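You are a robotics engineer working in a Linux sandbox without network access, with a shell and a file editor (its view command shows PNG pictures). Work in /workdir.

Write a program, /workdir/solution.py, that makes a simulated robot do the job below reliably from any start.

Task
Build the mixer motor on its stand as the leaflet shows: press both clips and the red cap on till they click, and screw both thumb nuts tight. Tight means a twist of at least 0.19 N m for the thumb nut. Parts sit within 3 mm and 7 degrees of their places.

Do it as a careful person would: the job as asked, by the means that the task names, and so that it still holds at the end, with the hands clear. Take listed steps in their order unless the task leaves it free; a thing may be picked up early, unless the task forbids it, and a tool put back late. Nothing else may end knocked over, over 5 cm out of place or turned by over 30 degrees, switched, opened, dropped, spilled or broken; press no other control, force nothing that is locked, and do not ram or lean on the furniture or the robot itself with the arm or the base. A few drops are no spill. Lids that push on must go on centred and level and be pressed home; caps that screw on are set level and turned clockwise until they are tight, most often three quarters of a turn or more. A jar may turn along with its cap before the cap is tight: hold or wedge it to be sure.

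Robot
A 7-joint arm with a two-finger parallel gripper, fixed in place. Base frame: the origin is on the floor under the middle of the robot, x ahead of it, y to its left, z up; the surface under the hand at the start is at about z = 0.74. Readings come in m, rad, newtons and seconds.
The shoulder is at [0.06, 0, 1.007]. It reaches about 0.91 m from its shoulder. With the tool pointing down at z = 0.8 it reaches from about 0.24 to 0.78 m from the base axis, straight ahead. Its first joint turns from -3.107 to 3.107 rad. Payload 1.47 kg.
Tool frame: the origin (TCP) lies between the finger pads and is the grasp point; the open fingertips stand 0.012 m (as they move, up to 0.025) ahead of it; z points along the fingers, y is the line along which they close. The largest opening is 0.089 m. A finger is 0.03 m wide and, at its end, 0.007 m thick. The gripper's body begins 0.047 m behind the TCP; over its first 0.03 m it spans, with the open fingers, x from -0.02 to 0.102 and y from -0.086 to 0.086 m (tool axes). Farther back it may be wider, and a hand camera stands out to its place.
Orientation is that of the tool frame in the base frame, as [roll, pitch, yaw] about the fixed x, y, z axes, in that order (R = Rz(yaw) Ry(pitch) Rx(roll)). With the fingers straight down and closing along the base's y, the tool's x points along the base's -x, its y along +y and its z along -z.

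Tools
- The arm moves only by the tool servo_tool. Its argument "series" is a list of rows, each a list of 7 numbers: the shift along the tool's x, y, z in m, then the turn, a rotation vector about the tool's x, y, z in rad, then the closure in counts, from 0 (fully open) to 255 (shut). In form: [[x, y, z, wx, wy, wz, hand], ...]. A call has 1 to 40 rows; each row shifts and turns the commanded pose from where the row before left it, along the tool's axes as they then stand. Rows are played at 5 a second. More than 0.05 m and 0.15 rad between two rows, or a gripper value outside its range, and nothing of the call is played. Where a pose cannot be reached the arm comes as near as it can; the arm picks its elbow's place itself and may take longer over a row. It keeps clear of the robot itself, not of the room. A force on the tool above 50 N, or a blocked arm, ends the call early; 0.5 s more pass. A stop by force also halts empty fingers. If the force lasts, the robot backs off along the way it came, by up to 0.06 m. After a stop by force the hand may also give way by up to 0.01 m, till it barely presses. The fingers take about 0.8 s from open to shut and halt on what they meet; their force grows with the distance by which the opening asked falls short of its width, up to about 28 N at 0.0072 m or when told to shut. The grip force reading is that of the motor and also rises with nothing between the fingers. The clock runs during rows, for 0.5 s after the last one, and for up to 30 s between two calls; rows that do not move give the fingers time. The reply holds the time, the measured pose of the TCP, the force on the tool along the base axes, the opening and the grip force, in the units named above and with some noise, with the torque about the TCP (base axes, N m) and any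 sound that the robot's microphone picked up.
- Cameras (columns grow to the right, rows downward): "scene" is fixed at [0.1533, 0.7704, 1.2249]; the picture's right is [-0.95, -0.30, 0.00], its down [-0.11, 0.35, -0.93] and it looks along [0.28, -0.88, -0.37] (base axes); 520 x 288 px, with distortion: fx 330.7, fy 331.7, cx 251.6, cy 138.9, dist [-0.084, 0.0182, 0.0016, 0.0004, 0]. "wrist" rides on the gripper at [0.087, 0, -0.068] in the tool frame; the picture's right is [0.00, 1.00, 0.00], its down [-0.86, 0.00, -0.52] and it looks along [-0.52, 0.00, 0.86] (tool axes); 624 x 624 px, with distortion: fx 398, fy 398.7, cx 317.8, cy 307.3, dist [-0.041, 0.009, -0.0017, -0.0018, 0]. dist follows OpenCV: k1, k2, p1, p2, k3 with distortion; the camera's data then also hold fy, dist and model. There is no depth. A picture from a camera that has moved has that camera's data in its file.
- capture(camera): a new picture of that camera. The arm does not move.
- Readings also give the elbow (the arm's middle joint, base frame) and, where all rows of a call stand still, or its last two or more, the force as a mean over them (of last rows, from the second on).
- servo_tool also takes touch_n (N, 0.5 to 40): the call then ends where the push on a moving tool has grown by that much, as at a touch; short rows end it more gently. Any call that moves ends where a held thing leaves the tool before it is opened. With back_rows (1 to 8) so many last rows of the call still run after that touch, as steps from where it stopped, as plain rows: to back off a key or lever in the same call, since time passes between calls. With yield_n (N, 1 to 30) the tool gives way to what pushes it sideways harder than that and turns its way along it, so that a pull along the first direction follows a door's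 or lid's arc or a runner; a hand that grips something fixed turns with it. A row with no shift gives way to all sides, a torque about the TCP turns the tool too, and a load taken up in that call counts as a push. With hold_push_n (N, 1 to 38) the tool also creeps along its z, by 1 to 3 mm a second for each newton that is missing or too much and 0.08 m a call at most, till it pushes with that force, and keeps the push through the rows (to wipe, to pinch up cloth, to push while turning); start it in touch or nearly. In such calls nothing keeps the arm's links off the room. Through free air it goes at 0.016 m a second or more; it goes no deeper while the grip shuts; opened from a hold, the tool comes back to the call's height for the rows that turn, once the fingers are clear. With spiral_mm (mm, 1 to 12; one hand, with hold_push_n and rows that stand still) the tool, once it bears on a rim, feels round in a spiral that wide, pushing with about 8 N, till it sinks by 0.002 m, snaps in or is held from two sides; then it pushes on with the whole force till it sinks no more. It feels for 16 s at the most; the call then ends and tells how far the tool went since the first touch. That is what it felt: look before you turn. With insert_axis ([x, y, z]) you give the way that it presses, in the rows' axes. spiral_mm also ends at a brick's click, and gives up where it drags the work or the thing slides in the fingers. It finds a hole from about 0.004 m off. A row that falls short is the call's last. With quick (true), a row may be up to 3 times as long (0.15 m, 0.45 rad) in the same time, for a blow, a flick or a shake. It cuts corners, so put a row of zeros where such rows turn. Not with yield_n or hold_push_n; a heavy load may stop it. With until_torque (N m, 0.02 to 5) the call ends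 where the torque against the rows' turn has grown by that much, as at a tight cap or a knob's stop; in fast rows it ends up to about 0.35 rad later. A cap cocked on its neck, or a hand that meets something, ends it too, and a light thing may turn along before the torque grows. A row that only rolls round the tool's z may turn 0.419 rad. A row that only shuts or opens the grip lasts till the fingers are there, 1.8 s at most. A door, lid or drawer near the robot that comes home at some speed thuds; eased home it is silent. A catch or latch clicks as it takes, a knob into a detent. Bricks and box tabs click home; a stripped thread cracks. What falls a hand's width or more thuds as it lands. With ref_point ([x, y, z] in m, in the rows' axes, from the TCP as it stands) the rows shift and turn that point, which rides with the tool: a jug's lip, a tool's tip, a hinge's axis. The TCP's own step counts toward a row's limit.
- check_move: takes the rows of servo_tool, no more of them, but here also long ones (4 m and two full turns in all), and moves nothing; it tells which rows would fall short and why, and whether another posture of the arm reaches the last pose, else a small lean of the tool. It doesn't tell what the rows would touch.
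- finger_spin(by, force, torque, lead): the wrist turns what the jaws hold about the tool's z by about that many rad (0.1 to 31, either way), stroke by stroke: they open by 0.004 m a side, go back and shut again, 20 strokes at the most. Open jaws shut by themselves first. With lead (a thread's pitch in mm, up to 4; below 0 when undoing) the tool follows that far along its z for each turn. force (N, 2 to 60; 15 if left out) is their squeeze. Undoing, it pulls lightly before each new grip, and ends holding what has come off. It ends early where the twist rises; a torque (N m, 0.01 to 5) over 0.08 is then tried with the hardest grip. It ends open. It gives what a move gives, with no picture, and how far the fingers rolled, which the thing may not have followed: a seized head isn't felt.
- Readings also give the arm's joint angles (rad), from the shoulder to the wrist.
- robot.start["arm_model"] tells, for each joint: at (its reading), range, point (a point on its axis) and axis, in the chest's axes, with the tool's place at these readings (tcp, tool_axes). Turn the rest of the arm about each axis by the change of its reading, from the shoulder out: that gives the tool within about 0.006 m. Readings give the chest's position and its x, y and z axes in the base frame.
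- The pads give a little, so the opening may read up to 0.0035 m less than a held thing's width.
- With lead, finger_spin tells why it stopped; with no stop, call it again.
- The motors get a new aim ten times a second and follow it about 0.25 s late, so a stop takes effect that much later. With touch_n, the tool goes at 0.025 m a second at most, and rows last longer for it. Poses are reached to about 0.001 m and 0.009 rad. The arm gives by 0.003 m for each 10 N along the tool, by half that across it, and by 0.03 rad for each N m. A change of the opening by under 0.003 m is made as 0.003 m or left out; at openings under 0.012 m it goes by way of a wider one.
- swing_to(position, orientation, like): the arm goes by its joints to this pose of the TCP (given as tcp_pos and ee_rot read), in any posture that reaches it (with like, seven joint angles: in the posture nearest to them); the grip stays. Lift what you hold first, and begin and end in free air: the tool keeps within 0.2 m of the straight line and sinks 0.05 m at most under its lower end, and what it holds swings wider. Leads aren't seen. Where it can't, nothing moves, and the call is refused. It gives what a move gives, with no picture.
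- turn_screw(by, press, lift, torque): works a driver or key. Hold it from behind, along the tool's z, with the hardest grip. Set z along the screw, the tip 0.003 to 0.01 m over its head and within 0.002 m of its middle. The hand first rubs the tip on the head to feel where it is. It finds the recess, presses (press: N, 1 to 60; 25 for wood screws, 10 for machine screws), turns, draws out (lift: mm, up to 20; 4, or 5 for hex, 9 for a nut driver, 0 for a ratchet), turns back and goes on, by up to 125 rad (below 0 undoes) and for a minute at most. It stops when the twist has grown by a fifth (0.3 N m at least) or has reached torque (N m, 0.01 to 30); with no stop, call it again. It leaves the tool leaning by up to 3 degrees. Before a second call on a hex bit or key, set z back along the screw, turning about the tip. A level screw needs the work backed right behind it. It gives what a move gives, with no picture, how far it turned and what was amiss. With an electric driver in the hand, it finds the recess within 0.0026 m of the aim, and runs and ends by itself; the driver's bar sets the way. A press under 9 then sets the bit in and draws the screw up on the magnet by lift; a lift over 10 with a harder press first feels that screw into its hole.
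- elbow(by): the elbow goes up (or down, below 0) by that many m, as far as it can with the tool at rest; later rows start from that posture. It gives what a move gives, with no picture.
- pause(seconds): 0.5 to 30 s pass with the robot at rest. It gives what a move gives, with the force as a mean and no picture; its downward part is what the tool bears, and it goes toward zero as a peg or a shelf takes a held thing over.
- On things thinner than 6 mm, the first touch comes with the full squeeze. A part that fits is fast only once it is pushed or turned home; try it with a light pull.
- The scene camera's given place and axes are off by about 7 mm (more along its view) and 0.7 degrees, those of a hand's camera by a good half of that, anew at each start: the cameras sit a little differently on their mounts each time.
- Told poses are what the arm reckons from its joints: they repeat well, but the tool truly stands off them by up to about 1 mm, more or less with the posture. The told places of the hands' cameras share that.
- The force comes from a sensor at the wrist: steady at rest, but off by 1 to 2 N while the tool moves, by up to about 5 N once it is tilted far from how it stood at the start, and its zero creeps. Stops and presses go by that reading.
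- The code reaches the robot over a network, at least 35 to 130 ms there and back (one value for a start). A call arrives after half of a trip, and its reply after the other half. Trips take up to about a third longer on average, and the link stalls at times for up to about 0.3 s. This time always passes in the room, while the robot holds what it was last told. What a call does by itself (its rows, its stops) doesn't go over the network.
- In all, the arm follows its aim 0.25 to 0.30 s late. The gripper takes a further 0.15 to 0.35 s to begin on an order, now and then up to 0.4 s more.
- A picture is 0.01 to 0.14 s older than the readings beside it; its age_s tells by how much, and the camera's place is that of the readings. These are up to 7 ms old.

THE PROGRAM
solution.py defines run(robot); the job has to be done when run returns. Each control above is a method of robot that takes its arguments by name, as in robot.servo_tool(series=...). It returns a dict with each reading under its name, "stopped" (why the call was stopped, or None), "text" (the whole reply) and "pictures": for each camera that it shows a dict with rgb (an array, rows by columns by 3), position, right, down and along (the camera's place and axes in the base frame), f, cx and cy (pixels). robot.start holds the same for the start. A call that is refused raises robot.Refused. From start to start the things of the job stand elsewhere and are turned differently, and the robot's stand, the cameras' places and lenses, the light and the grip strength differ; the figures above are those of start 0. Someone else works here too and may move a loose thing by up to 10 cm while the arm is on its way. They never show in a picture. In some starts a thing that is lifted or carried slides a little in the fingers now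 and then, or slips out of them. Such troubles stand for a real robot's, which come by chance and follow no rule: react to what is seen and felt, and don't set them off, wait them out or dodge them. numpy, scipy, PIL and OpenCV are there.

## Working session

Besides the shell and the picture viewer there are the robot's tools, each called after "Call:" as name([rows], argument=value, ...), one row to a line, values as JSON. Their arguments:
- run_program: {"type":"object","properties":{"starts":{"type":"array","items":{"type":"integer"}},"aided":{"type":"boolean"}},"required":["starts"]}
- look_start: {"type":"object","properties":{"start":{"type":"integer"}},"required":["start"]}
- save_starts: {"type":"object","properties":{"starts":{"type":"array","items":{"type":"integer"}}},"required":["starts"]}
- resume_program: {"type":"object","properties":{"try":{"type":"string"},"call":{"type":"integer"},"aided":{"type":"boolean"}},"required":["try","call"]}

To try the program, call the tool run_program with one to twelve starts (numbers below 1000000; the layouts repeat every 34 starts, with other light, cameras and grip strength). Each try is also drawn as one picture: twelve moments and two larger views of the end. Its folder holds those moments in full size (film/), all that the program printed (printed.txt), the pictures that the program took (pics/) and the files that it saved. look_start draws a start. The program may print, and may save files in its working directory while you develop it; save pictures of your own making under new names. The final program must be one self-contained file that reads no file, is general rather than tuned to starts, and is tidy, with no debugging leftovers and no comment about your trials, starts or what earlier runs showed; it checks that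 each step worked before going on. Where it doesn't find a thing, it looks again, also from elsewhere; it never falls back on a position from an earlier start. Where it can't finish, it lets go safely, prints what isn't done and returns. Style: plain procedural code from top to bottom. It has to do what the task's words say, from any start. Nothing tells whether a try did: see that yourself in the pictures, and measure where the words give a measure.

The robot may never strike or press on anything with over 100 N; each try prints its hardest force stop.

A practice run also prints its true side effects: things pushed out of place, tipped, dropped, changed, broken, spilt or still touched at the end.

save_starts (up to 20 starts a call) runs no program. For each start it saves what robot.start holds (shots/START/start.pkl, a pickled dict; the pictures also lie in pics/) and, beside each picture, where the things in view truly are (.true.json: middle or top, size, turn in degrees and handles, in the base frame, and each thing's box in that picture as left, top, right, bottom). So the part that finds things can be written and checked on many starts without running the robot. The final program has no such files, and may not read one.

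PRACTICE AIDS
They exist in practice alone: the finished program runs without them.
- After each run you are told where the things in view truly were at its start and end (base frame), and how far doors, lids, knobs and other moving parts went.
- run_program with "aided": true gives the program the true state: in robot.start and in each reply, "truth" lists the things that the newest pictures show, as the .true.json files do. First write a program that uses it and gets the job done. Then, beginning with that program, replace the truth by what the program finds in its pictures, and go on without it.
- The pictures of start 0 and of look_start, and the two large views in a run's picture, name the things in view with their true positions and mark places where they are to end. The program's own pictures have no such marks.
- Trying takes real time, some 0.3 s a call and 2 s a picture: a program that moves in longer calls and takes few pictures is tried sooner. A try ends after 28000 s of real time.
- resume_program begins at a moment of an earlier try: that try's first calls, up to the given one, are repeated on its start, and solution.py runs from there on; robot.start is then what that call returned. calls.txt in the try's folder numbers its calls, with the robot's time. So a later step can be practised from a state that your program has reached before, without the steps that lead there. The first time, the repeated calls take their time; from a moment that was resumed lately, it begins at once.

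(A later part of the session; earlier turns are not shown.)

```bash
cd /workdir && cat src/10_geometry.py src/20_models.py
```

```text
"""Builds the mixer motor on its stand. Lengths are in millimetres, angles in degrees."""
import functools
import itertools
from types import SimpleNamespace as Record

import cv2
import numpy as np
from scipy.optimize import least_squares
from scipy.spatial.transform import Rotation

# ---------------------------------------------------------------- poses and solids

X, Y, Z = np.eye(3)
DOWN = np.diag([-1.0, 1.0, -1.0])


def unit(v):
    return v / np.maximum(np.linalg.norm(v, axis=-1, keepdims=True), 1e-12)


def rot(axis, degrees):
    return cv2.Rodrigues(unit(np.asarray(axis, float)) * np.radians(degrees))[0]


def rotvec(R):
    return Rotation.from_matrix(R).as_rotvec()


def angle_of(R):
    return np.degrees(np.arccos(np.clip((np.trace(R[:3, :3]) - 1) / 2, -1, 1)))


def between(a, b):
    return np.degrees(np.arccos(np.clip(unit(a) @ unit(b), -1, 1)))


def turn_onto(a, b):
    """The shortest rotation that takes direction a to direction b."""
    axis = np.cross(a, b)
    if np.linalg.norm(axis) < 1e-9:
        axis = np.cross(a, X if abs(a[0]) < 0.9 else Y)
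    return rot(axis, between(a, b))


def frame(p=(0, 0, 0), R=None):
    T = np.eye(4)
    T[:3, 3] = p
    if R is not None:
        T[:3, :3] = R
    return T


def inverse(T):
    return frame(-T[:3, :3].T @ T[:3, 3], T[:3, :3].T)


def apply(T, points):
    return np.asarray(points, float) @ T[:3, :3].T + T[:3, 3]


def shifted(T, by):
    return frame(T[:3, 3] + by, T[:3, :3])


def heading(v):
    return np.degrees(np.arctan2(v[1], v[0]))


def box(x0, x1, y0, y1, z0, z1):
    return "box", (min(x0, x1), max(x0, x1), min(y0, y1), max(y0, y1), z0, z1)


def tube(outer, inner, z0, z1, x=0.0, y=0.0):
    return "tube", (x, y, outer, inner, z0, z1)


def distance_to(solids, P):
    """Signed distance of points from a union of solids."""
    best = np.full(P.shape[:-1], np.inf)
    x, y, z = P[..., 0], P[..., 1], P[..., 2]
    for kind, (a, b, c, d, z0, z1) in solids:
        dz = np.maximum(z0 - z, z - z1)
        if kind == "box":
            dx, dy = np.maximum(a - x, x - b), np.maximum(c - y, y - d)
        else:
            r = np.hypot(x - a, y - b)
            dx = dy = np.maximum(r - c, d - r) if d else r - c
        far = np.maximum(dx, 0) ** 2 + np.maximum(dz, 0) ** 2
        if kind == "box":
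            far = far + np.maximum(dy, 0) ** 2
        best = np.minimum(best, np.sqrt(far) + np.minimum(np.maximum(np.maximum(dx, dy), dz), 0))
    return best


def hidden(solids, P, eye, skin=0.12):
    """Tells for each point whether a solid stands between it and the eye."""
    D = eye - P
    D = np.where(np.abs(D) < 1e-9, 1e-9, D)
    cut = np.zeros(len(P), bool)

    def slab(axis, low, high):
        s, t = (low + skin - P[:, axis]) / D[:, axis], (high - skin - P[:, axis]) / D[:, axis]
        return np.minimum(s, t), np.maximum(s, t)

    def disc(x, y, radius):
        px, py = P[:, 0] - x, P[:, 1] - y
        square = D[:, 0] ** 2 + D[:, 1] ** 2
        middle = -(px * D[:, 0] + py * D[:, 1]) / square
        half = np.sqrt(np.maximum(middle ** 2 - (px ** 2 + py ** 2 - radius ** 2) / square, 0))
        return middle - half, middle + half

    for kind, (a, b, c, d, z0, z1) in solids:
        spans = [slab(2, z0, z1)] + ([slab(0, a, b), slab(1, c, d)] if kind == "box" else [disc(a, b, c - skin)])
        enter = np.maximum(np.max([s[0] for s in spans], 0), 0)
        leave = np.minimum(np.min([s[1] for s in spans], 0), 1)
        meets = enter < leave
        if kind == "tube" and d:
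            bore = disc(a, b, d + skin)
            meets &= (enter < bore[0]) | (leave > bore[1])
        cut |= meets
    return cut


def sharp_edges(solids, step):
    """Points on the edges of a union of solids, with the edges' directions."""
    points, ways = [], []
    for kind, (a, b, c, d, z0, z1) in solids:
        if kind == "box":
            limits = np.array([[a, b], [c, d], [z0, z1]])
            for axis, i, j in itertools.product(range(3), range(2), range(2)):
                n = max(int((limits[axis, 1] - limits[axis, 0]) / step), 1)
                P = np.zeros((n, 3))
                P[:, axis] = np.interp((np.arange(n) + 0.5) / n, [0, 1], limits[axis])
                P[:, axis - 1], P[:, axis - 2] = limits[axis - 1, i], limits[axis - 2, j]
                points.append(P)
                ways.append(np.tile(np.eye(3)[axis], (n, 1)))
        else:
            for radius, z in itertools.product((c, d) if d else (c,), (z0, z1)):
                t = np.linspace(0, 2 * np.pi, 4 * max(int(1.57 * radius / step), 3), endpoint=False)
                points.append(np.c_[a + radius * np.cos(t), b + radius * np.sin(t), z + 0 * t])
                ways.append(np.c_[-np.sin(t), np.cos(t), 0 * t])
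    P, W = np.vstack(points), np.vstack(ways)
    u = np.where(np.abs(W[:, 2:]) > 0.5, X, Z)
    v = np.cross(W, u)
    filled = sum(distance_to(solids, P + 0.15 * (i * u + j * v)) < 0 for i in (-1, 1) for j in (-1, 1))
    keep = filled % 2 == 1
    return P[keep], W[keep]


def flanks(solids, eye, step):
    """Points on the lines along which round solids turn away from the eye."""
    points = [np.zeros((0, 3))]
    for kind, (x, y, radius, _, z0, z1) in solids:
        away = np.hypot(eye[0] - x, eye[1] - y)
        if kind == "tube" and away > 1.05 * radius and z1 - z0 >= step:
            n = int((z1 - z0) / step)
            z = z0 + (np.arange(n) + 0.5) / n * (z1 - z0)
            for side in (-1, 1):
                t = np.arctan2(eye[1] - y, eye[0] - x) + side * np.arccos(radius / away)
                points.append(np.c_[x + radius * np.cos(t) + 0 * z, y + radius * np.sin(t) + 0 * z, z])
    return np.vstack(points)


def skin_points(solids, step):
    """Points spread over the surface of a union of solids."""
    points = []
    for kind, (a, b, c, d, z0, z1) in solids:
        def spread(low, high):
            return np.linspace(low, high, int((high - low) / step) + 2)
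        if kind == "box":
            points.append(np.stack(np.meshgrid(spread(a, b), spread(c, d), spread(z0, z1)), -1).reshape(-1, 3))
        else:
            for radius in spread(d, c):
                t, z = np.meshgrid(np.linspace(0, 2 * np.pi, int(6.3 * radius / step) + 6)[1:], spread(z0, z1))
                points.append(np.c_[a + radius * np.cos(t.ravel()), b + radius * np.sin(t.ravel()), z.ravel()])
    P = np.vstack(points)
    return P[distance_to(solids, P) > -0.2]


def shape(solids, step=1.5):
    points, ways = sharp_edges(solids, step)
    return Record(solids=solids, step=step, points=points, ways=ways)


# ---------------------------------------------------------------- shapes of the fixtures, the hand and the parts
# Bench axes: the origin is on the mat under the stand's middle, x runs through the studs, y toward the leaflet.

MAT_HEIGHT = 740.0
STUD, STUD_TOP = 38.0, 146.5
SIDES = (-1, 1)

STAND = shape(
    [box(-65, 65, -45, 45, 0, 4.5), tube(32, 14, 4.5, 20), tube(14, 5.4, 4.5, 14.5)]
    + [s for k in SIDES for s in (box(k * 29, k * 46, -8, 8, 4.5, 20), tube(2.9, 0, 20, STUD_TOP, k * STUD))]
    + [tube(4.3, 0, 4.5, 8.3, i * 56, j * 36) for i in SIDES for j in SIDES], 2.5)
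BOARD = shape([box(-130, 130, -110, 110, 0, 9), tube(17, 5.3, 9, 27, 85, 65),
               tube(2.5, 0, 9, 19, -105, 70), tube(2.5, 0, 9, 19, -45, 70)], 4)
LEAFLET = shape([box(-210, 210, 0, 328, -3, 0)], 6)
LEAFLET_SLOPE = 54.0
BOARD_NEAR = frame((-245, -35, 0))
LEAFLET_NEAR = frame((25, 97, 1), rot(X, LEAFLET_SLOPE))
MAT_LOW, MAT_HIGH = np.array([-440.0, -205.0]), np.array([440.0, 292.0])

BODY = [box(-22, 22, -50, 50, -75, -47), box(-31, 31, -51, 51, -115, -75), box(-38, 38, -48, 48, -152, -115),
        box(-56, -28, -18, 18, -124, -78), box(68, 107, -15, 15, -100, -63), box(30, 75, -7, 7, -130, -88),
        tube(39, 0, -200, -150), box(-11, 11, -57, -35, -181, -158)]


def tip_ahead(opening):
    """How far the fingertips stand ahead of the TCP; they swing on 55 mm links."""
    return np.sqrt(55 ** 2 - (opening / 2 - 9) ** 2) - 29.9


def fingers(opening):
    y, z = opening / 2, tip_ahead(opening)
    return [s for k in SIDES for s in (box(-15, 15, k * y, k * (y + 6.5), z - 19, z),
                                       box(-15.5, 15.5, k * y, k * (y + 11.5), z - 42, z - 19))]


def linkage(opening):
    y, z = opening / 2, tip_ahead(opening)
    swing = np.arcsin((y - 9) / 55) + 0.515
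    corner_y, corner_z = 36 + 54.4 * np.sin(swing), 54.4 * np.cos(swing) - 91
    return [s for k in SIDES for s in (box(-16, 16, k * y, k * (y + 22), z - 53, z - 39),
                                       box(-16, 16, k * (y + 5), k * (y + 34), z - 70, z - 49),
                                       box(-8, 8, k * 35, k * corner_y, corner_z - 20, corner_z + 14))]


def ears(z0, z1, bore):
    return [s for k in SIDES for s in (tube(7, bore, z0, z1, k * STUD), box(k * 28.5, k * 32, -4, 4, z0, z1))]
```

```bash
cd /workdir && cat src/30_vision.py
```

```text
# ---------------------------------------------------------------- cameras and edge fitting

def make_view(picture):
    """A picture with its told camera pose and a copy prepared for finding edges."""
    axes = np.array([picture["right"], picture["down"], picture["along"]], float).T
    rgb = np.ascontiguousarray(picture["rgb"][..., :3], np.uint8)
    told = frame(np.array(picture["position"]) * 1000, Rotation.from_matrix(axes).as_matrix())
    return Record(rgb=rgb, told=told, pose=told, dist=np.array(picture.get("dist", [0] * 5), float),
                  focal=np.array([picture["f"], picture.get("fy", picture["f"])], float),
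                  centre=np.array([picture["cx"], picture["cy"]], float),
                  tone=cv2.GaussianBlur(np.sqrt(rgb.astype(np.float32) + 12) * 20, (0, 0), 0.7), blockers=[])


def project(view, points):
    C = (np.asarray(points, float) - view.pose[:3, 3]) @ view.pose[:3, :3]
    depth = np.maximum(C[..., 2], 1)
    x, y = np.clip(C[..., 0] / depth, -2, 2), np.clip(C[..., 1] / depth, -2, 2)
    k1, k2, p1, p2, k3 = view.dist
    r = x * x + y * y
    grow = 1 + r * (k1 + r * (k2 + r * k3))
    bent = [x * grow + 2 * p1 * x * y + p2 * (r + 2 * x * x), y * grow + p1 * (r + 2 * y * y) + 2 * p2 * x * y]
    return np.stack(bent, -1) * view.focal + view.centre


def on_level(view, pixels, z):
    """Where the sight lines through pixels meet the level z."""
    K = np.array([[view.focal[0], 0, view.centre[0]], [0, view.focal[1], view.centre[1]], [0, 0, 1]])
    flat = cv2.undistortPoints(np.array(pixels, float).reshape(-1, 1, 2), K, view.dist)[:, 0]
    rays = np.c_[flat, np.ones(len(flat))] @ view.pose[:3, :3].T
    eye = view.pose[:3, 3]
    return eye + rays * ((z - eye[2]) / np.minimum(rays[:, 2], -1e-3))[:, None]


def in_picture(view, pixels, border=4):
    return np.all((pixels > border) & (pixels < np.array(view.rgb.shape[1::-1]) - 1 - border), -1)


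def sample(image, pixels):
    flat = np.asarray(pixels, np.float32).reshape(-1, 2)
    padded = np.resize(flat, (-(-len(flat) // 1000) or 1, 1000, 2))
    values = cv2.remap(image, padded, None, cv2.INTER_LINEAR, borderMode=cv2.BORDER_REPLICATE)
    return values.reshape((-1,) + image.shape[2:])[:len(flat)].reshape(pixels.shape[:-1] + image.shape[2:])


def unblocked(view, points):
    """Tells which points are in the picture and not behind the fingers or another known thing."""
    free = in_picture(view, project(view, points))
    for solids, T in view.blockers:
        back = inverse(T)
        free &= ~hidden(solids, apply(back, points), apply(back, view.pose[:3, 3]))
    return free


def seen_edges(model, T, view):
    """The model's edge points that the view shows, in the model's axes, with the edges' directions."""
    eye = apply(inverse(T), view.pose[:3, 3])
    sides = flanks(model.solids, eye, model.step)
    P, W = np.vstack([model.points, sides]), np.vstack([model.ways, np.tile(Z, (len(sides), 1))])
    keep = ~hidden(model.solids, P, eye) & (np.linalg.norm(np.cross(W, unit(eye - P)), axis=1) > 0.2)
    P, W = P[keep], W[keep]
    keep = unblocked(view, apply(T, P))
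    return P[keep], W[keep]


def edge_pixels(view, T, P, W):
    pixels = project(view, apply(T, P))
    along = unit(project(view, apply(T, P + 0.2 * W)) - pixels)
    return pixels, along[:, ::-1] * [1, -1]


def nearest_edges(view, pixels, normals, reach):
    """Offset, along each normal, of the clearest edge near a pixel, and how sure that edge is."""
    steps = np.arange(-reach - 1, reach + 1.01, 0.5)
    line = pixels[:, None] + normals[:, None] * steps[:, None]
    along = (normals[:, ::-1] * [1, -1])[:, None]
    profile = (sample(view.tone, line) + sample(view.tone, line + along) + sample(view.tone, line - along)) / 3
    slope = np.sqrt(((profile[:, 2:] - profile[:, :-2]) ** 2).mean(-1))
    left, middle, right, steps = slope[:, :-2], slope[:, 1:-1], slope[:, 2:], steps[2:-2]
    sure = middle ** 2 / (middle ** 2 + 5.0 ** 2) * ((middle >= left) & (middle > right))
    best = np.argmax(sure * middle ** 0.3 * np.exp(-0.8 * (steps / reach) ** 2), 1)
    rows = np.arange(len(best))
    a, b, c = left[rows, best], middle[rows, best], right[rows, best]
    return steps[best] + 0.25 * np.clip((a - c) / np.minimum(a - 2 * b + c, -1e-6), -1, 1), sure[rows, best]


def nudged(T, step):
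    """T moved by a shift (mm) and a turn (degrees) about its own origin, both in base axes."""
    return frame(T[:3, 3] + step[:3], cv2.Rodrigues(np.radians(step[3:]))[0] @ T[:3, :3])


def edge_equations(view, T, P, W, reach):
    """How each edge pixel moves with the pose, how far it has to move, and its weight."""
    pixels, normals = edge_pixels(view, T, P, W)
    offset, sure = nearest_edges(view, pixels, normals, reach)
    world = apply(T, P)
    by_shift = np.stack([((project(view, world + 0.1 * e) - pixels) * normals).sum(1) * 10 for e in np.eye(3)], 1)
    by_turn = np.radians(np.cross(world - T[:3, 3], by_shift))
    return np.c_[by_shift, by_turn], offset, sure


def fit(model, T, views, slack, reaches=(5, 4, 3, 2, 2), axes=None):
    """Moves the pose T till the model's edges lie on the pictures' edges.

    slack is the doubt in T: three shifts and three turns, along `axes` if these are given.
    Returns the pose and the share of the edge points that found an edge.
    """
    both = np.kron(np.eye(2), np.eye(3) if axes is None else axes)
    prior = both @ np.diag(3 / np.maximum(np.array(slack, float), 1e-3) ** 2) @ both.T
    moved, match, edges = np.zeros(6), 0.0, []
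    for turn, reach in enumerate(reaches):
        if turn % 2 == 0:
            edges = [(view, *seen_edges(model, T, view)) for view in views]
        found = [edge_equations(view, T, P, W, reach) for view, P, W in edges if len(P)]
        if not found:
            return T, 0.0
        J, offset, sure = (np.concatenate(column) for column in zip(*found))
        step = np.zeros(6)
        for width in (0.6, 0.4, 0.3):
            weight = sure / (1 + ((offset - J @ step) / (width * reach)) ** 2) ** 2
            step = np.linalg.solve(J.T * weight @ J + prior, J.T * weight @ offset - prior @ moved)
        T, moved = nudged(T, step), moved + step
        match = np.sum(sure * np.exp(-0.5 * ((offset - J @ step) / 0.8) ** 2)) / (len(sure) + 5)
    return T, match


def edge_field(view, blur):
    """For each pixel, how clearly an edge runs there and (as a doubled angle) which way it faces."""
    gx, gy = (cv2.Sobel(view.tone, cv2.CV_32F, dx, 1 - dx, scale=0.125) for dx in (1, 0))
    xx, yy, xy = (gx * gx).mean(-1), (gy * gy).mean(-1), (gx * gy).mean(-1)
    return cv2.GaussianBlur(np.dstack([xx - yy, 2 * xy]) / (xx + yy + 6.0 ** 2)[..., None], (0, 0), blur)


def sweep(model, poses, views, radius, spacing, blur=1.0):
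    """Slides each pose over a level patch; gives its best place there, best first, as (score, pose)."""
    line = np.arange(-radius, radius + spacing / 2, spacing)
    grid = np.array([(x, y, 0) for x in line for y in line if np.hypot(x, y) <= radius + 0.1])
    fields = [edge_field(view, blur).view(np.complex64)[..., 0] for view in views]
    found = []
    for T in poses:
        score, count = np.zeros(len(grid)), 20
        for view, field in zip(views, fields):
            P, W = seen_edges(model, T, view)
            if len(P) < 8:
                continue
            skip = len(P) // 120 + 1
            pixels, normals = edge_pixels(view, T, P[::skip], W[::skip])
            middle = apply(T, P.mean(0))
            at = np.rint(pixels + (project(view, middle + grid) - project(view, middle))[:, None]).astype(np.int32)
            values = field[at[..., 1].clip(0, field.shape[0] - 1), at[..., 0].clip(0, field.shape[1] - 1)]
            score += skip * (values @ (normals[:, 0] - 1j * normals[:, 1]).astype(np.complex64) ** 2).real
            count += len(P)
        found.append((score.max() / count, shifted(T, grid[score.argmax()])))
    return sorted(found, key=lambda pair: -pair[0])


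def plan_view(view, image, low, high, z, cell):
    """The picture laid flat on the level z, and the place of each of its cells."""
    x, y = np.meshgrid(np.arange(low[0], high[0], cell), np.arange(low[1], high[1], cell))
    places = np.dstack([x, y, z + 0 * x])
    pixels = project(view, places)
    return sample(image, pixels), places, in_picture(view, pixels)


def find_stand(view, shoulder):
    """Finds the stand by its bright disc, then by all of its edges."""
    x, y = np.meshgrid(np.arange(-42, 43, 2.0), np.arange(-42, 43, 2.0))
    r = np.hypot(x, y)
    disc, round_it = (r > 16) & (r < 30), (r > 34) & (r < 42)
    kernel = (disc / disc.sum() - round_it / round_it.sum()).astype(np.float32)
    below = view.pose[:2, 3]
    flat, places, valid = plan_view(view, view.tone.min(-1), below - 500, below + 500, 20, 2.0)
    glow = cv2.filter2D(flat, -1, kernel) * cv2.erode(valid.astype(np.uint8), np.ones((45, 45)))
    peaks = (glow == cv2.dilate(glow, np.ones((25, 25)))) & (glow > 10)
    best = (None, 0.0)
    for place in places[peaks][np.argsort(-glow[peaks])[:6]]:
        poses = [frame(place - 20 * Z, rot(Z, heading(place - shoulder) - 90 + yaw)) for yaw in range(-90, 90, 3)]
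        T = sweep(STAND, poses, [view], 6, 1.5)[0][1]
        best = max(best, fit(STAND, T, [view], (5, 5, 2, 0, 0, 4), (3, 3, 2, 2)), key=lambda pair: pair[1])
    return best
```

```bash
cd /workdir && cat src/40_arm.py src/50_look.py dev.py solution.py; ls src; cat src/0*
```

```text
# ---------------------------------------------------------------- the arm's kinematics

def forward(job, joints):
    """The tool's pose on the bench, the Jacobian, and a point and the direction of each joint's axis."""
    arm, T = job.arm, job.from_base @ job.arm.chest
    points, axes = np.zeros((7, 3)), np.zeros((7, 3))
    for i in range(7):
        points[i], axes[i] = T[:3, :3] @ arm.points[i] + T[:3, 3], T[:3, :3] @ arm.axes[i]
        R = cv2.Rodrigues(arm.axes[i] * (joints[i] - arm.at[i]))[0]
        T = T @ frame(arm.points[i] - R @ arm.points[i], R)
    T = T @ arm.tool
    return T, np.vstack([np.cross(axes, T[:3, 3] - points).T, 250 * axes.T]), points, axes


def posture(job, T):
    """Joint angles with the elbow up that put the tool at T, or None if it is out of comfortable reach."""
    based = inverse(job.from_base) @ T
    out = based[:3, 3] - 245 * based[:3, 2] - job.arm.chest[:3, 3] - job.arm.points[1]
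    if np.linalg.norm(out) > 735:
        return None
    upright = turn_onto(based[:3, 2], -Z) @ based[:3, :3]
    roll = (heading(out) - heading(upright[:, 0]) + 180) % 360 - 180
    joints = np.array([np.radians(heading(out)), 0.3, 0, 1.9, 0, 0.9, np.radians(roll)])
    low, high = job.arm.limits.T + [[0.12], [-0.12]]
    low[[3, 4, 6]], high[[3, 4, 6]] = (0.5, -1.9, -2.8), (2.98, 1.9, 2.8)
    for _ in range(30):
        now, J, _, _ = forward(job, joints)
        error = np.r_[T[:3, 3] - now[:3, 3], 250 * cv2.Rodrigues(T[:3, :3] @ now[:3, :3].T)[0][:, 0]]
        if np.linalg.norm(error) < 0.5:
            return joints
        J[:, 2] = 0
        step = np.linalg.solve(J.T @ J + 200 * np.eye(7), J.T @ error)
        joints = np.clip(joints + step * min(1, 0.5 / np.abs(step).max()), low, high)
    return None


def forearm_points(job, joints):
    """Middles of the balls, FOREARM in radius, that enclose the wrist and the forearm."""
    T, _, points, axes = forward(job, joints)
    wrist, flange = points[5], apply(T, (0, 0, -215))
    return np.array([flange, (flange + wrist) / 2, wrist + 25 * axes[5], wrist - 25 * axes[5]]
                    + [wrist - length * axes[4] for length in (50, 100, 170, 250)])


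# ---------------------------------------------------------------- the map of what stands on the bench

MAP_LOW, MAP_SIZE = np.array([-700.0, -420.0]), (1400, 760)
FOREARM = 56


@functools.lru_cache(None)
def outer_points(solids, step):
    return skin_points(solids, step)


@functools.lru_cache(None)
def hand_points(opening):
    """Points on the fingers, and on the rest of the hand."""
    pads = skin_points(fingers(opening), 2.5)
    return pads.astype(np.float32), np.vstack([skin_points(linkage(opening), 5), outer_points(tuple(BODY), 6)]).astype(np.float32)


def add_to_map(heights, solids, T):
    P = apply(T, outer_points(tuple(solids), 1.0))
    at = np.rint(P[:, :2] - MAP_LOW).astype(int).clip(0, np.array(MAP_SIZE) - 1)
    np.maximum.at(heights, (at[:, 0], at[:, 1]), P[:, 2].astype(np.float32))


def fixture_map(job):
    """Heights, in cells of 1 mm, of the stand, the board, the leaflet, the wall and the next benches."""
    heights = np.zeros(MAP_SIZE, np.float32)
    for model, T in ((STAND, np.eye(4)), (BOARD, job.board), (LEAFLET, job.leaflet)):
        add_to_map(heights, model.solids, T)
    heights = cv2.morphologyEx(heights, cv2.MORPH_CLOSE, np.ones((3, 3)))
    x, y = MAP_LOW[0] + np.arange(MAP_SIZE[0]), MAP_LOW[1] + np.arange(MAP_SIZE[1])
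    heights[np.ix_(np.abs(x) > MAT_HIGH[0] + 70, y > MAT_LOW[1])] = 90
    heights[np.ix_(np.abs(x) > MAT_HIGH[0] + 70, y > 90)] = 280
    heights[:, y > MAT_HIGH[1]] = 2000
    return heights


def widened(heights, by):
    """The map with everything grown sideways."""
    if by > 12:
        coarse = widened(cv2.dilate(heights, np.ones((5, 5)))[2::5, 2::5], round(by / 5))
        return np.repeat(np.repeat(coarse, 5, 0), 5, 1)
    return cv2.dilate(heights, cv2.getStructuringElement(cv2.MORPH_ELLIPSE, (2 * by + 1, 2 * by + 1)))


def obstacles(job, without=(), extra=()):
    """A map of everything but the given parts; called with a margin, it gives the map grown by that."""
    heights = job.fixtures.copy()
    for solids, T in [(p.kind.model.solids, p.pose) for p in job.parts
                      if p.pose is not None and not any(p is q for q in without)] + list(extra):
        add_to_map(heights, solids, T)
    return functools.lru_cache(None)(functools.partial(widened, heights))


def height_over(heights, points):
    """The least height of the points over the map (along the last axis but one)."""
    i = (points[..., 0] - (MAP_LOW[0] - 0.5)).astype(np.int32).clip(0, MAP_SIZE[0] - 1)
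    j = (points[..., 1] - (MAP_LOW[1] - 0.5)).astype(np.int32).clip(0, MAP_SIZE[1] - 1)
    return (points[..., 2] - heights[i, j]).min(-1)


def arm_room(job, ground, joints):
    return height_over(ground(FOREARM), forearm_points(job, joints)) - FOREARM


# ---------------------------------------------------------------- moving

def give_up(why):
    """Breaks off the present attempt."""
    raise RuntimeError(why)


def note(job, reply):
    job.reply = reply
    if "tcp_pos" in reply:
        R = Rotation.from_euler("xyz", reply["ee_rot"]).as_matrix()
        job.tool = job.from_base @ frame(np.array(reply["tcp_pos"]) * 1000, R)
        job.opening = reply["grip_width"] * 1000
        job.joints = np.array(reply["joint angles"])
    return reply


def counts_for(opening):
    return int(np.clip(round(255 - opening * 2.85), 0, 255))


def rows_to(job, start, goal, stride):
    turn = rotvec(start[:3, :3].T @ goal[:3, :3])
    shift = goal[:3, 3] - start[:3, 3]
    n = int(max(np.linalg.norm(shift) / stride, np.linalg.norm(turn) / 0.14)) + 1
    return [[*((start[:3, :3] @ cv2.Rodrigues(turn * i / n)[0]).T @ shift / n / 1000).tolist(),
             *(turn / n).tolist(), job.closure] for i in range(n)]


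def glide(job, *goals, stride=45.0, settle=0, **options):
    """Moves the tool through the goals on straight lines. Tells whether it got there without a stop."""
    rows = [row for start, goal in zip((job.aim,) + goals, goals) for row in rows_to(job, start, goal, stride)]
    rows += [[0.0] * 6 + [job.closure]] * settle
    for first in range(0, len(rows), 40):
        if note(job, job.robot.servo_tool(series=rows[first:first + 40], **options))["stopped"]:
            line = unit(goals[-1][:3, 3] - job.aim[:3, 3])
            on_line = shifted(job.aim, line * (line @ (job.tool[:3, 3] - job.aim[:3, 3])))
            near = np.linalg.norm(on_line[:3, 3] - job.tool[:3, 3]) < 2 and angle_of(inverse(on_line) @ job.tool) < 1
            job.aim = on_line if near else job.tool
            return False
    job.aim = goals[-1]
    return True


def set_fingers(job, opening):
    job.closure = counts_for(opening)
    note(job, job.robot.servo_tool(series=[[0.0] * 6 + [job.closure]]))


def swing(job, T, joints):
    based = inverse(job.from_base) @ T
    try:
        reply = job.robot.swing_to(position=(based[:3, 3] / 1000).tolist(), like=joints.tolist(),
                                   orientation=Rotation.from_matrix(based[:3, :3]).as_euler("xyz").tolist())
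    except job.robot.Refused as refusal:
        give_up(f"a swing was refused: {refusal}")
    job.aim = job.tool if note(job, reply)["stopped"] else T
    if reply["stopped"]:
        give_up(f"a swing was stopped: {reply['stopped']}")


def raised(job, T, z):
    """T lifted to the height z, and drawn toward the shoulder as far as it takes to stay in reach."""
    inward = unit((apply(job.from_base @ job.arm.chest, job.arm.points[1]) - T[:3, 3]) * (1, 1, 0))
    for pull in (0, 10, 20, 35, 55, 80, -20, -50):
        high = shifted(T, max(z - T[2, 3], 0) * Z + pull * inward)
        joints = posture(job, high)
        if joints is not None:
            return high, joints
    return None, None


def load_points(job):
    """Points on the hand and on what it holds, in the tool's axes."""
    points = [p[::3] for opening in (job.opening, (255 - job.closure) / 2.85) for p in hand_points(round(opening))]
    if job.held:
        points.append(apply(job.in_hand, outer_points(tuple(job.held.kind.model.solids), 4)))
    return np.vstack(points)


def travel(job, goal):
    """Brings the tool to a pose in free air: up, across by the joints, and down."""
    ground, points = obstacles(job, [job.held]), load_points(job)
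    tallest = max([p.kind.top for p in job.parts if not p.fitted and p is not job.held] + [40])

    def room(T):
        return height_over(ground(10), apply(T, points)) - 12

    if angle_of(inverse(job.aim) @ goal) < 1 and np.linalg.norm(goal[:3, 3] - job.aim[:3, 3]) < 170:
        line = [shifted(job.aim, f * (goal[:3, 3] - job.aim[:3, 3])) for f in np.linspace(0, 1, 12)]
        if min(map(room, line)) > 0:
            return glide(job, goal) or give_up(job.reply["stopped"])
    over = [tallest + 15 - (points @ T[2, :3]).min() for T in (job.aim, goal)]
    for z in range(0, 480, 20):
        high, joints = raised(job, goal, max(z, over[1]))
        start, first = raised(job, job.aim, max(z, over[0]))
        if start is None or start[2, 3] < job.aim[2, 3] + 0.1:
            start, first = shifted(job.aim, max(max(z, over[0]) - job.aim[2, 3], 0) * Z), job.joints
        if high is None:
            continue
        way = np.linspace(first, joints, 6 + int(np.abs(joints - first).max() * 14))
        if all(room(forward(job, q)[0]) > 0 and arm_room(job, ground, q) > 5 for q in way):
            break
    else:
        give_up("no free way for the arm")
    if np.linalg.norm(start[:3, 3] - job.aim[:3, 3]) > 0.1:
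        glide(job, start) or give_up(job.reply["stopped"])
    swing(job, high, joints)
    if np.linalg.norm(goal[:3, 3] - high[:3, 3]) > 0.1:
        glide(job, goal) or give_up(job.reply["stopped"])


# ---------------------------------------------------------------- looking at the bench

def place_view(job, view):
    """Sets the camera's pose on the bench, and where the hand hides the view."""
    view.pose = job.from_base @ view.told @ job.mount_error
    view.tool = job.from_base @ view.told @ inverse(job.mount)
    view.blockers = [(fingers(view.opening - 0.6) + linkage(view.opening) + BODY[:1], view.tool)]
    return view


def look(job):
    view = make_view(job.robot.capture(camera="wrist")["pictures"]["wrist"])
    view.opening = job.opening
    job.mounts.append(inverse(job.tool) @ job.from_base @ view.told)
    if not job.calibrated:
        job.mount = frame(np.mean(job.mounts, 0)[:3, 3], Rotation.from_matrix(np.array(job.mounts)[:, :3, :3]).mean().as_matrix())
    return place_view(job, view)


def shoulder_way(job, point):
    """The level direction from the shoulder to a point."""
    return unit((point - apply(job.from_base @ job.arm.chest, job.arm.points[1])) * (1, 1, 0))


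def view_pose(job, target, distance, facing, lean):
    """The tool's pose that has the target in the middle of the picture.

    The camera stands off the tool toward the heading `facing`; lean swings the fingers that way.
    """
    R = rot(Z, facing + 180) @ rot(Y, lean) @ DOWN
    return frame(target - R @ (job.mount[:3, 3] + distance * job.mount[:3, 2]), R)


def look_at(job, target, distance, turns=(0,), leans=(31,)):
    """Takes a picture of the target from the first of these poses that is free and in reach."""
    ground, points = obstacles(job, [job.held]), load_points(job)
    outward = heading(shoulder_way(job, target))
    for farther, lean, turn in itertools.product((0, 40, 90), leans, turns):
        T = view_pose(job, target, distance + farther, outward + turn, lean)
        joints = posture(job, T)
        if joints is not None and arm_room(job, ground, joints) > 10 and height_over(ground(10), apply(T, points)) > 20:
            travel(job, T)
            return [look(job)]
    return []


def rebase(job, T, views):
    """Makes the pose T the origin of the bench axes."""
    back = inverse(T)
    job.from_base, job.aim, job.tool = back @ job.from_base, back @ job.aim, back @ job.tool
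    for view in views:
        place_view(job, view)


def locate_stand(job):
    """Looks down on the bench from high up, ever farther to the sides, till the stand is found."""
    shoulder = apply(job.from_base @ job.arm.chest, job.arm.points[1]) * (1, 1, 0)
    ahead = heading(job.tool[:3, 3] - shoulder)
    glide(job, shifted(job.aim, max(390 - job.aim[2, 3], 0) * Z))
    for height, aside in itertools.product((500, 440), (0, -40, 40, -80, 80)):
        T = view_pose(job, shoulder + 500 * rot(Z, ahead + aside) @ X, height, ahead + aside, 31)
        swing(job, T, posture(job, T))
        view = look(job)
        stand, match = find_stand(view, shoulder)
        if match > 0.45:
            rebase(job, stand, [view])
            return view
    give_up("the stand was not found")


def calibrate(job, views):
    """Finds how the wrist camera truly sits, together with the stand's place, from views of the stand."""
    seen = []
    for view in views:
        if in_picture(view, project(view, (0, 0, 20)), 60):
            T = sweep(STAND, [frame(R=rot(Z, yaw)) for yaw in (-2, 0, 2)], [view], 12, 1.0)[0][1]
            T, match = fit(STAND, T, [view], (5, 5, 4, 1, 1, 2), (4, 3, 2, 2))
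            if match > 0.4:
                seen.append((view, apply(inverse(job.from_base) @ T, STAND.points[::12]), T))
    if len(seen) < 3:
        give_up("too few good views of the stand")
    pixels = [project(view, apply(job.from_base, points)) for view, points, _ in seen]

    def misses(x):
        error, stand = nudged(np.eye(4), x[:6]), nudged(np.eye(4), np.r_[x[6:9], 0, 0, x[9]])
        out = [x / (4, 4, 4, 0.5, 0.5, 0.5, 30, 30, 0.7, 5) * 3]
        for (view, _, _), wanted in zip(seen, pixels):
            view.pose = job.from_base @ view.told @ error
            out.append((project(view, apply(stand, STAND.points[::12])) - wanted).ravel())
        return np.concatenate(out)

    x = least_squares(misses, np.zeros(10), loss="soft_l1").x
    job.mount_error, job.calibrated = nudged(np.eye(4), x[:6]), True
    rebase(job, nudged(np.eye(4), np.r_[x[6:9], 0, 0, x[9]]), views)


def stand_views(job):
    return [view for turns, lean in (((0,), 0), ((115, 95), 5), ((-115, -95), 5))
            for view in look_at(job, 50 * Z, 250, turns, (lean, 15))]


def bench_views(job):
    """Pictures straight down that cover the mat."""
    spots = [(-300, -100), (-300, 130), (0, 40), (300, 110), (280, -100), (0, -120)]
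    return [view for x, y in spots for view in look_at(job, np.array([x, y, 0.0]), 300, (0, 25, -25), (31, 42, 20))]


def begin(robot):
    model = robot.start["arm_model"]
    chest = frame(np.array(robot.start["chest position"]) * 1000)
    arm = Record(chest=chest, at=np.array(model["at"]), limits=np.array(model["range"]),
                 points=np.array(model["point"]) * 1000, axes=unit(np.array(model["axis"])),
                 tool=frame(np.array(model["tcp"]) * 1000,
                            Rotation.from_matrix(np.array(model["tool_axes"]).T).as_matrix()))
    job = Record(robot=robot, arm=arm, from_base=frame(-MAT_HEIGHT * Z), closure=0, held=None, parts=[],
                 board=BOARD_NEAR, leaflet=LEAFLET_NEAR, mount_error=np.eye(4), calibrated=False)
    note(job, robot.start)
    job.aim = job.tool
    job.mount = inverse(job.tool) @ job.from_base @ make_view(robot.start["pictures"]["wrist"]).told
    job.mounts = [job.mount]
    job.fixtures = fixture_map(job)
    return job


"""development wrapper: logs calls, keeps pictures"""
import pickle, time, numpy as np, cv2
class Wrap:
    def __init__(s,robot,verbose=True):
        s.r=robot; s.Refused=robot.Refused; s.start=robot.start; s.n=0; s.t0=time.time(); s.verbose=verbose; s.npic=0
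    def __getattr__(s,name):
        f=getattr(s.r,name)
        def call(**k):
            s.n+=1
            r=f(**k)
            if s.verbose and name!='capture':
                x={a:b for a,b in r.items() if a not in ('stopped','text','time_s','tcp_pos','ee_rot','contact_force','moment','grip_width','grasp_force','joint angles','elbow',"joints allow a turn about the tool's z of",'chest position','chest axes','truth','pictures')}
                o={a:b for a,b in k.items() if a not in('series','like','position','orientation')}
                print(f"   [{s.n}] {name} {len(k.get('series',[])) or ''} {o or ''} t={r.get('time_s')} rt={time.time()-s.t0:.0f} p={r.get('tcp_pos')} F={r.get('contact_force')} w={r.get('grip_width')} g={r.get('grasp_force')} q={r.get('joint angles')}",x or '',flush=True)
            elif s.verbose: print(f"   [{s.n}] capture",flush=True)
            return r
        return call
def slim(v):
    d={k:x for k,x in vars(v).items() if k not in('tone','rgb','classes','fields')}; d['png']=cv2.imencode('.png',v.rgb)[1]; return d
def fat(d):
    from types import SimpleNamespace
    d=dict(d); rgb=cv2.imdecode(d.pop('png'),1)
    return SimpleNamespace(rgb=rgb,tone=cv2.GaussianBlur(np.sqrt(rgb.astype(np.float32)+12)*20,(0,0),0.7),**d)
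def state(job): return {k:v for k,v in vars(job).items() if k not in('robot','fixtures','reply')}
import sys; sys.path.insert(0,'/workdir')
from lib import *
import dev, pickle
def run(robot):
    job=begin(dev.Wrap(robot))
    V=[locate_stand(job)]
    print('stand',inverse(job.from_base)[:3,3])
    V+=stand_views(job)
    V+=bench_views(job)
    try:
        calibrate(job,V)
    finally:
        pickle.dump((dev.state(job),[dev.slim(v) for v in V]),open('survey.pkl','wb'))
    print('\n'*3+'.'*3000)
10_geometry.py
20_models.py
30_vision.py
40_arm.py
50_look.pycat: 'src/0*': No such file or directory
```

Call:
run_program(starts=[0,3])

```text
start 0: the program ran to its end; ended at 36 s after 23 calls; force stops 0; side effects: none; picture: runs/008_start0/film.png
truly, at the start (base frame, m): motor bearing middle [0.367, 0.229, 0.744], turned 9.0 degrees; motor bearing middle [0.373, 0.073, 0.744], turned 116.0 degrees; mixer armature middle [0.539, 0.228, 0.81], turned -50.0 degrees; air baffle middle [0.523, -0.403, 0.755], turned 84.0 degrees; wound stator middle [0.424, -0.182, 0.767], turned 118.0 degrees; insulating collar middle [0.421, -0.349, 0.749], turned 85.0 degrees; brush plate middle [0.693, -0.489, 0.746], turned 102.0 degrees; motor brush middle [0.436, 0.188, 0.757], turned -133.0 degrees; copper choke middle [0.427, 0.103, 0.758], turned -145.0 degrees; motor brush middle [0.664, 0.102, 0.748], turned 82.0 degrees; copper choke middle [0.479, 0.238, 0.749], turned -103.0 degrees; bearing bridge middle [0.539, -0.496, 0.757], turned 7.0 degrees; brush clip middle [0.477, 0.213, 0.749], turned -86.0 degrees; thumb nut middle [0.404, -0.086, 0.754], turned 43.0 degrees; brush clip middle [0.572, 0.126, 0.755], turned 74.0 degrees;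 thumb nut middle [0.585, -0.296, 0.754], turned -134.0 degrees
truly, at the end (base frame, m): motor bearing middle [0.367, 0.229, 0.744], turned 9.0 degrees; motor bearing middle [0.373, 0.073, 0.744], turned 116.0 degrees; mixer armature middle [0.539, 0.228, 0.81], turned -50.0 degrees; air baffle middle [0.523, -0.403, 0.755], turned 84.0 degrees; wound stator middle [0.424, -0.182, 0.767], turned 118.0 degrees; insulating collar middle [0.421, -0.349, 0.749], turned 85.0 degrees; brush plate middle [0.693, -0.489, 0.746], turned 102.0 degrees; motor brush middle [0.436, 0.188, 0.757], turned -133.0 degrees; copper choke middle [0.427, 0.103, 0.758], turned -145.0 degrees; motor brush middle [0.664, 0.102, 0.748], turned 82.0 degrees; copper choke middle [0.479, 0.238, 0.749], turned -103.0 degrees; bearing bridge middle [0.539, -0.496, 0.757], turned 7.0 degrees; brush clip middle [0.477, 0.213, 0.749], turned -86.0 degrees; thumb nut middle [0.404, -0.086, 0.754], turned 43.0 degrees; brush clip middle [0.572, 0.126, 0.755], turned 74.0 degrees; thumb nut middle [0.585, -0.296, 0.754], turned -134.0 degrees
.................................................................................................................................................................................................................................................................................................................................................................................................................................................................................................................................................................................................................................................................................................................................................................................................................................................................................................................................................................................................................................................................................................................................................................................................................................................................................................................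..................................................................................................................................................................................................................................................................................................................................................................................................................................................................................................................................................................................................................................................................................................................................................................................................................................................................................................................................................................................................................................................................................................................................................................................................................................................................................

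start 3: the program crashed; ended at 25 s after 18 calls; force stops 0; side effects: none; picture: runs/008_start3/film.png
truly, at the start (base frame, m): motor bearing middle [0.521, 0.508, 0.753], turned -144.0 degrees; motor bearing middle [0.672, 0.464, 0.744], turned -42.0 degrees; mixer armature middle [0.736, 0.512, 0.81], turned -162.0 degrees; air baffle middle [0.376, 0.036, 0.755], turned -130.0 degrees; wound stator middle [0.483, 0.048, 0.767], turned -78.0 degrees; insulating collar middle [0.421, -0.131, 0.749], turned -165.0 degrees; motor brush middle [0.477, 0.579, 0.748], turned -103.0 degrees; copper choke middle [0.57, 0.244, 0.749], turned -63.0 degrees; motor brush middle [0.359, 0.579, 0.748], turned -13.0 degrees; copper choke middle [0.355, 0.166, 0.749], turned -69.0 degrees; bearing bridge middle [0.526, -0.112, 0.757], turned -121.0 degrees; brush clip middle [0.34, 0.301, 0.746], turned 116.0 degrees; thumb nut middle [0.586, 0.562, 0.754], turned 72.0 degrees; brush clip middle [0.333, 0.263, 0.746], turned 51.0 degrees; thumb nut middle [0.472, 0.215, 0.76], turned -74.0 degrees; bearing cap middle [0.413, 0.253, 0.747], turned -145.0 degrees
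truly, at the end (base frame, m): motor bearing middle [0.521, 0.508, 0.753], turned -144.0 degrees; motor bearing middle [0.672, 0.464, 0.744], turned -42.0 degrees; mixer armature middle [0.736, 0.512, 0.81], turned -162.0 degrees; air baffle middle [0.376, 0.036, 0.755], turned -130.0 degrees; wound stator middle [0.483, 0.048, 0.767], turned -78.0 degrees; insulating collar middle [0.421, -0.131, 0.749], turned -165.0 degrees; brush plate middle [0.71, -0.163, 0.746], turned -85.0 degrees; motor brush middle [0.477, 0.579, 0.748], turned -103.0 degrees; motor brush middle [0.359, 0.579, 0.748], turned -13.0 degrees; bearing bridge middle [0.526, -0.112, 0.757], turned -121.0 degrees; brush clip middle [0.34, 0.301, 0.746], turned 116.0 degrees; thumb nut middle [0.586, 0.562, 0.754], turned 72.0 degrees; brush clip middle [0.333, 0.263, 0.746], turned 51.0 degrees; thumb nut middle [0.472, 0.215, 0.76], turned -74.0 degrees; bearing cap middle [0.413, 0.253, 0.747], turned -145.0 degrees; motor leaflet middle [0.694, 0.155, 0.873], turned -90.0 degrees
84] F=[0.3, -0.2, 0.1] w=0.0888 g=0.0 q=[0.314, 0.058, 0.037, 2.053, -0.091, 1.072, 2.03] 
   [9] capture
   [10] swing_to   t=19.1 rt=24 p=[0.3883, 0.4466, 0.9368] F=[0.2, -0.2, -0.5] w=0.0888 g=0.0 q=[0.796, 0.045, 0.14, 2.314, -0.012, 0.241, 0.01] 
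   [11] capture
   [12] swing_to   t=20.9 rt=27 p=[0.6123, 0.451, 0.9367] F=[0.1, -0.1, 0.0] w=0.0888 g=0.0 q=[0.712, 0.527, -0.031, 1.628, 0.024, 0.447, -0.016] 
   [13] capture
   [14] swing_to   t=22.8 rt=30 p=[0.5123, 0.1624, 0.9365] F=[0.1, 0.0, 0.0] w=0.0888 g=0.0 q=[0.356, -0.187, -0.01, 2.573, 0.024, 0.216, -0.028] 
   [15] capture
   [16] swing_to   t=24.3 rt=33 p=[0.5784, -0.1174, 0.9366] F=[-0.1, -0.1, 0.4] w=0.0888 g=0.1 q=[0.028, -0.024, -0.251, 2.395, -0.01, 0.232, 0.003] 
   [17] capture
Traceback (most recent call last):
  File "/workdir/lib.py", line 575, in swing
    reply = job.robot.swing_to(position=(based[:3, 3] / 1000).tolist(), like=joints.tolist(),
  File "/workdir/dev.py", line 10, in call
    r=f(**k)
Refused: it found no way there; nothing moved

During handling of the above exception, another exception occurred:

Traceback (most recent call last):
  File "solution.py", line 9, in run
    V+=bench_views(job)
       ~~~~~~~~~~~^^^^^
  File "/workdir/lib.py", line 739, in bench_views
    return [view for x, y in spots for view in look_at(job, np.array([x, y, 0.0]), 300, (0, 25, -25), (31, 42, 20))]
                                               ~~~~~~~^^^^^^^^^^^^^^^^^^^^^^^^^^^^^^^^^^^^^^^^^^^^^^^^^^^^^^^^^^^^^
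  File "/workdir/lib.py", line 676, in look_at
    travel(job, T)
    ~~~~~~^^^^^^^^
  File "/workdir/lib.py", line 630, in travel
    swing(job, high, joints)
    ~~~~~^^^^^^^^^^^^^^^^^^^
  File "/workdir/lib.py", line 578, in swing
    give_up(f"a swing was refused: {refusal}")
    ~~~~~~~^^^^^^^^^^^^^^^^^^^^^^^^^^^^^^^^^^^
  File "/workdir/lib.py", line 527, in give_up
    raise RuntimeError(why)
RuntimeError: a swing was refused: it found no way there; nothing moved
```

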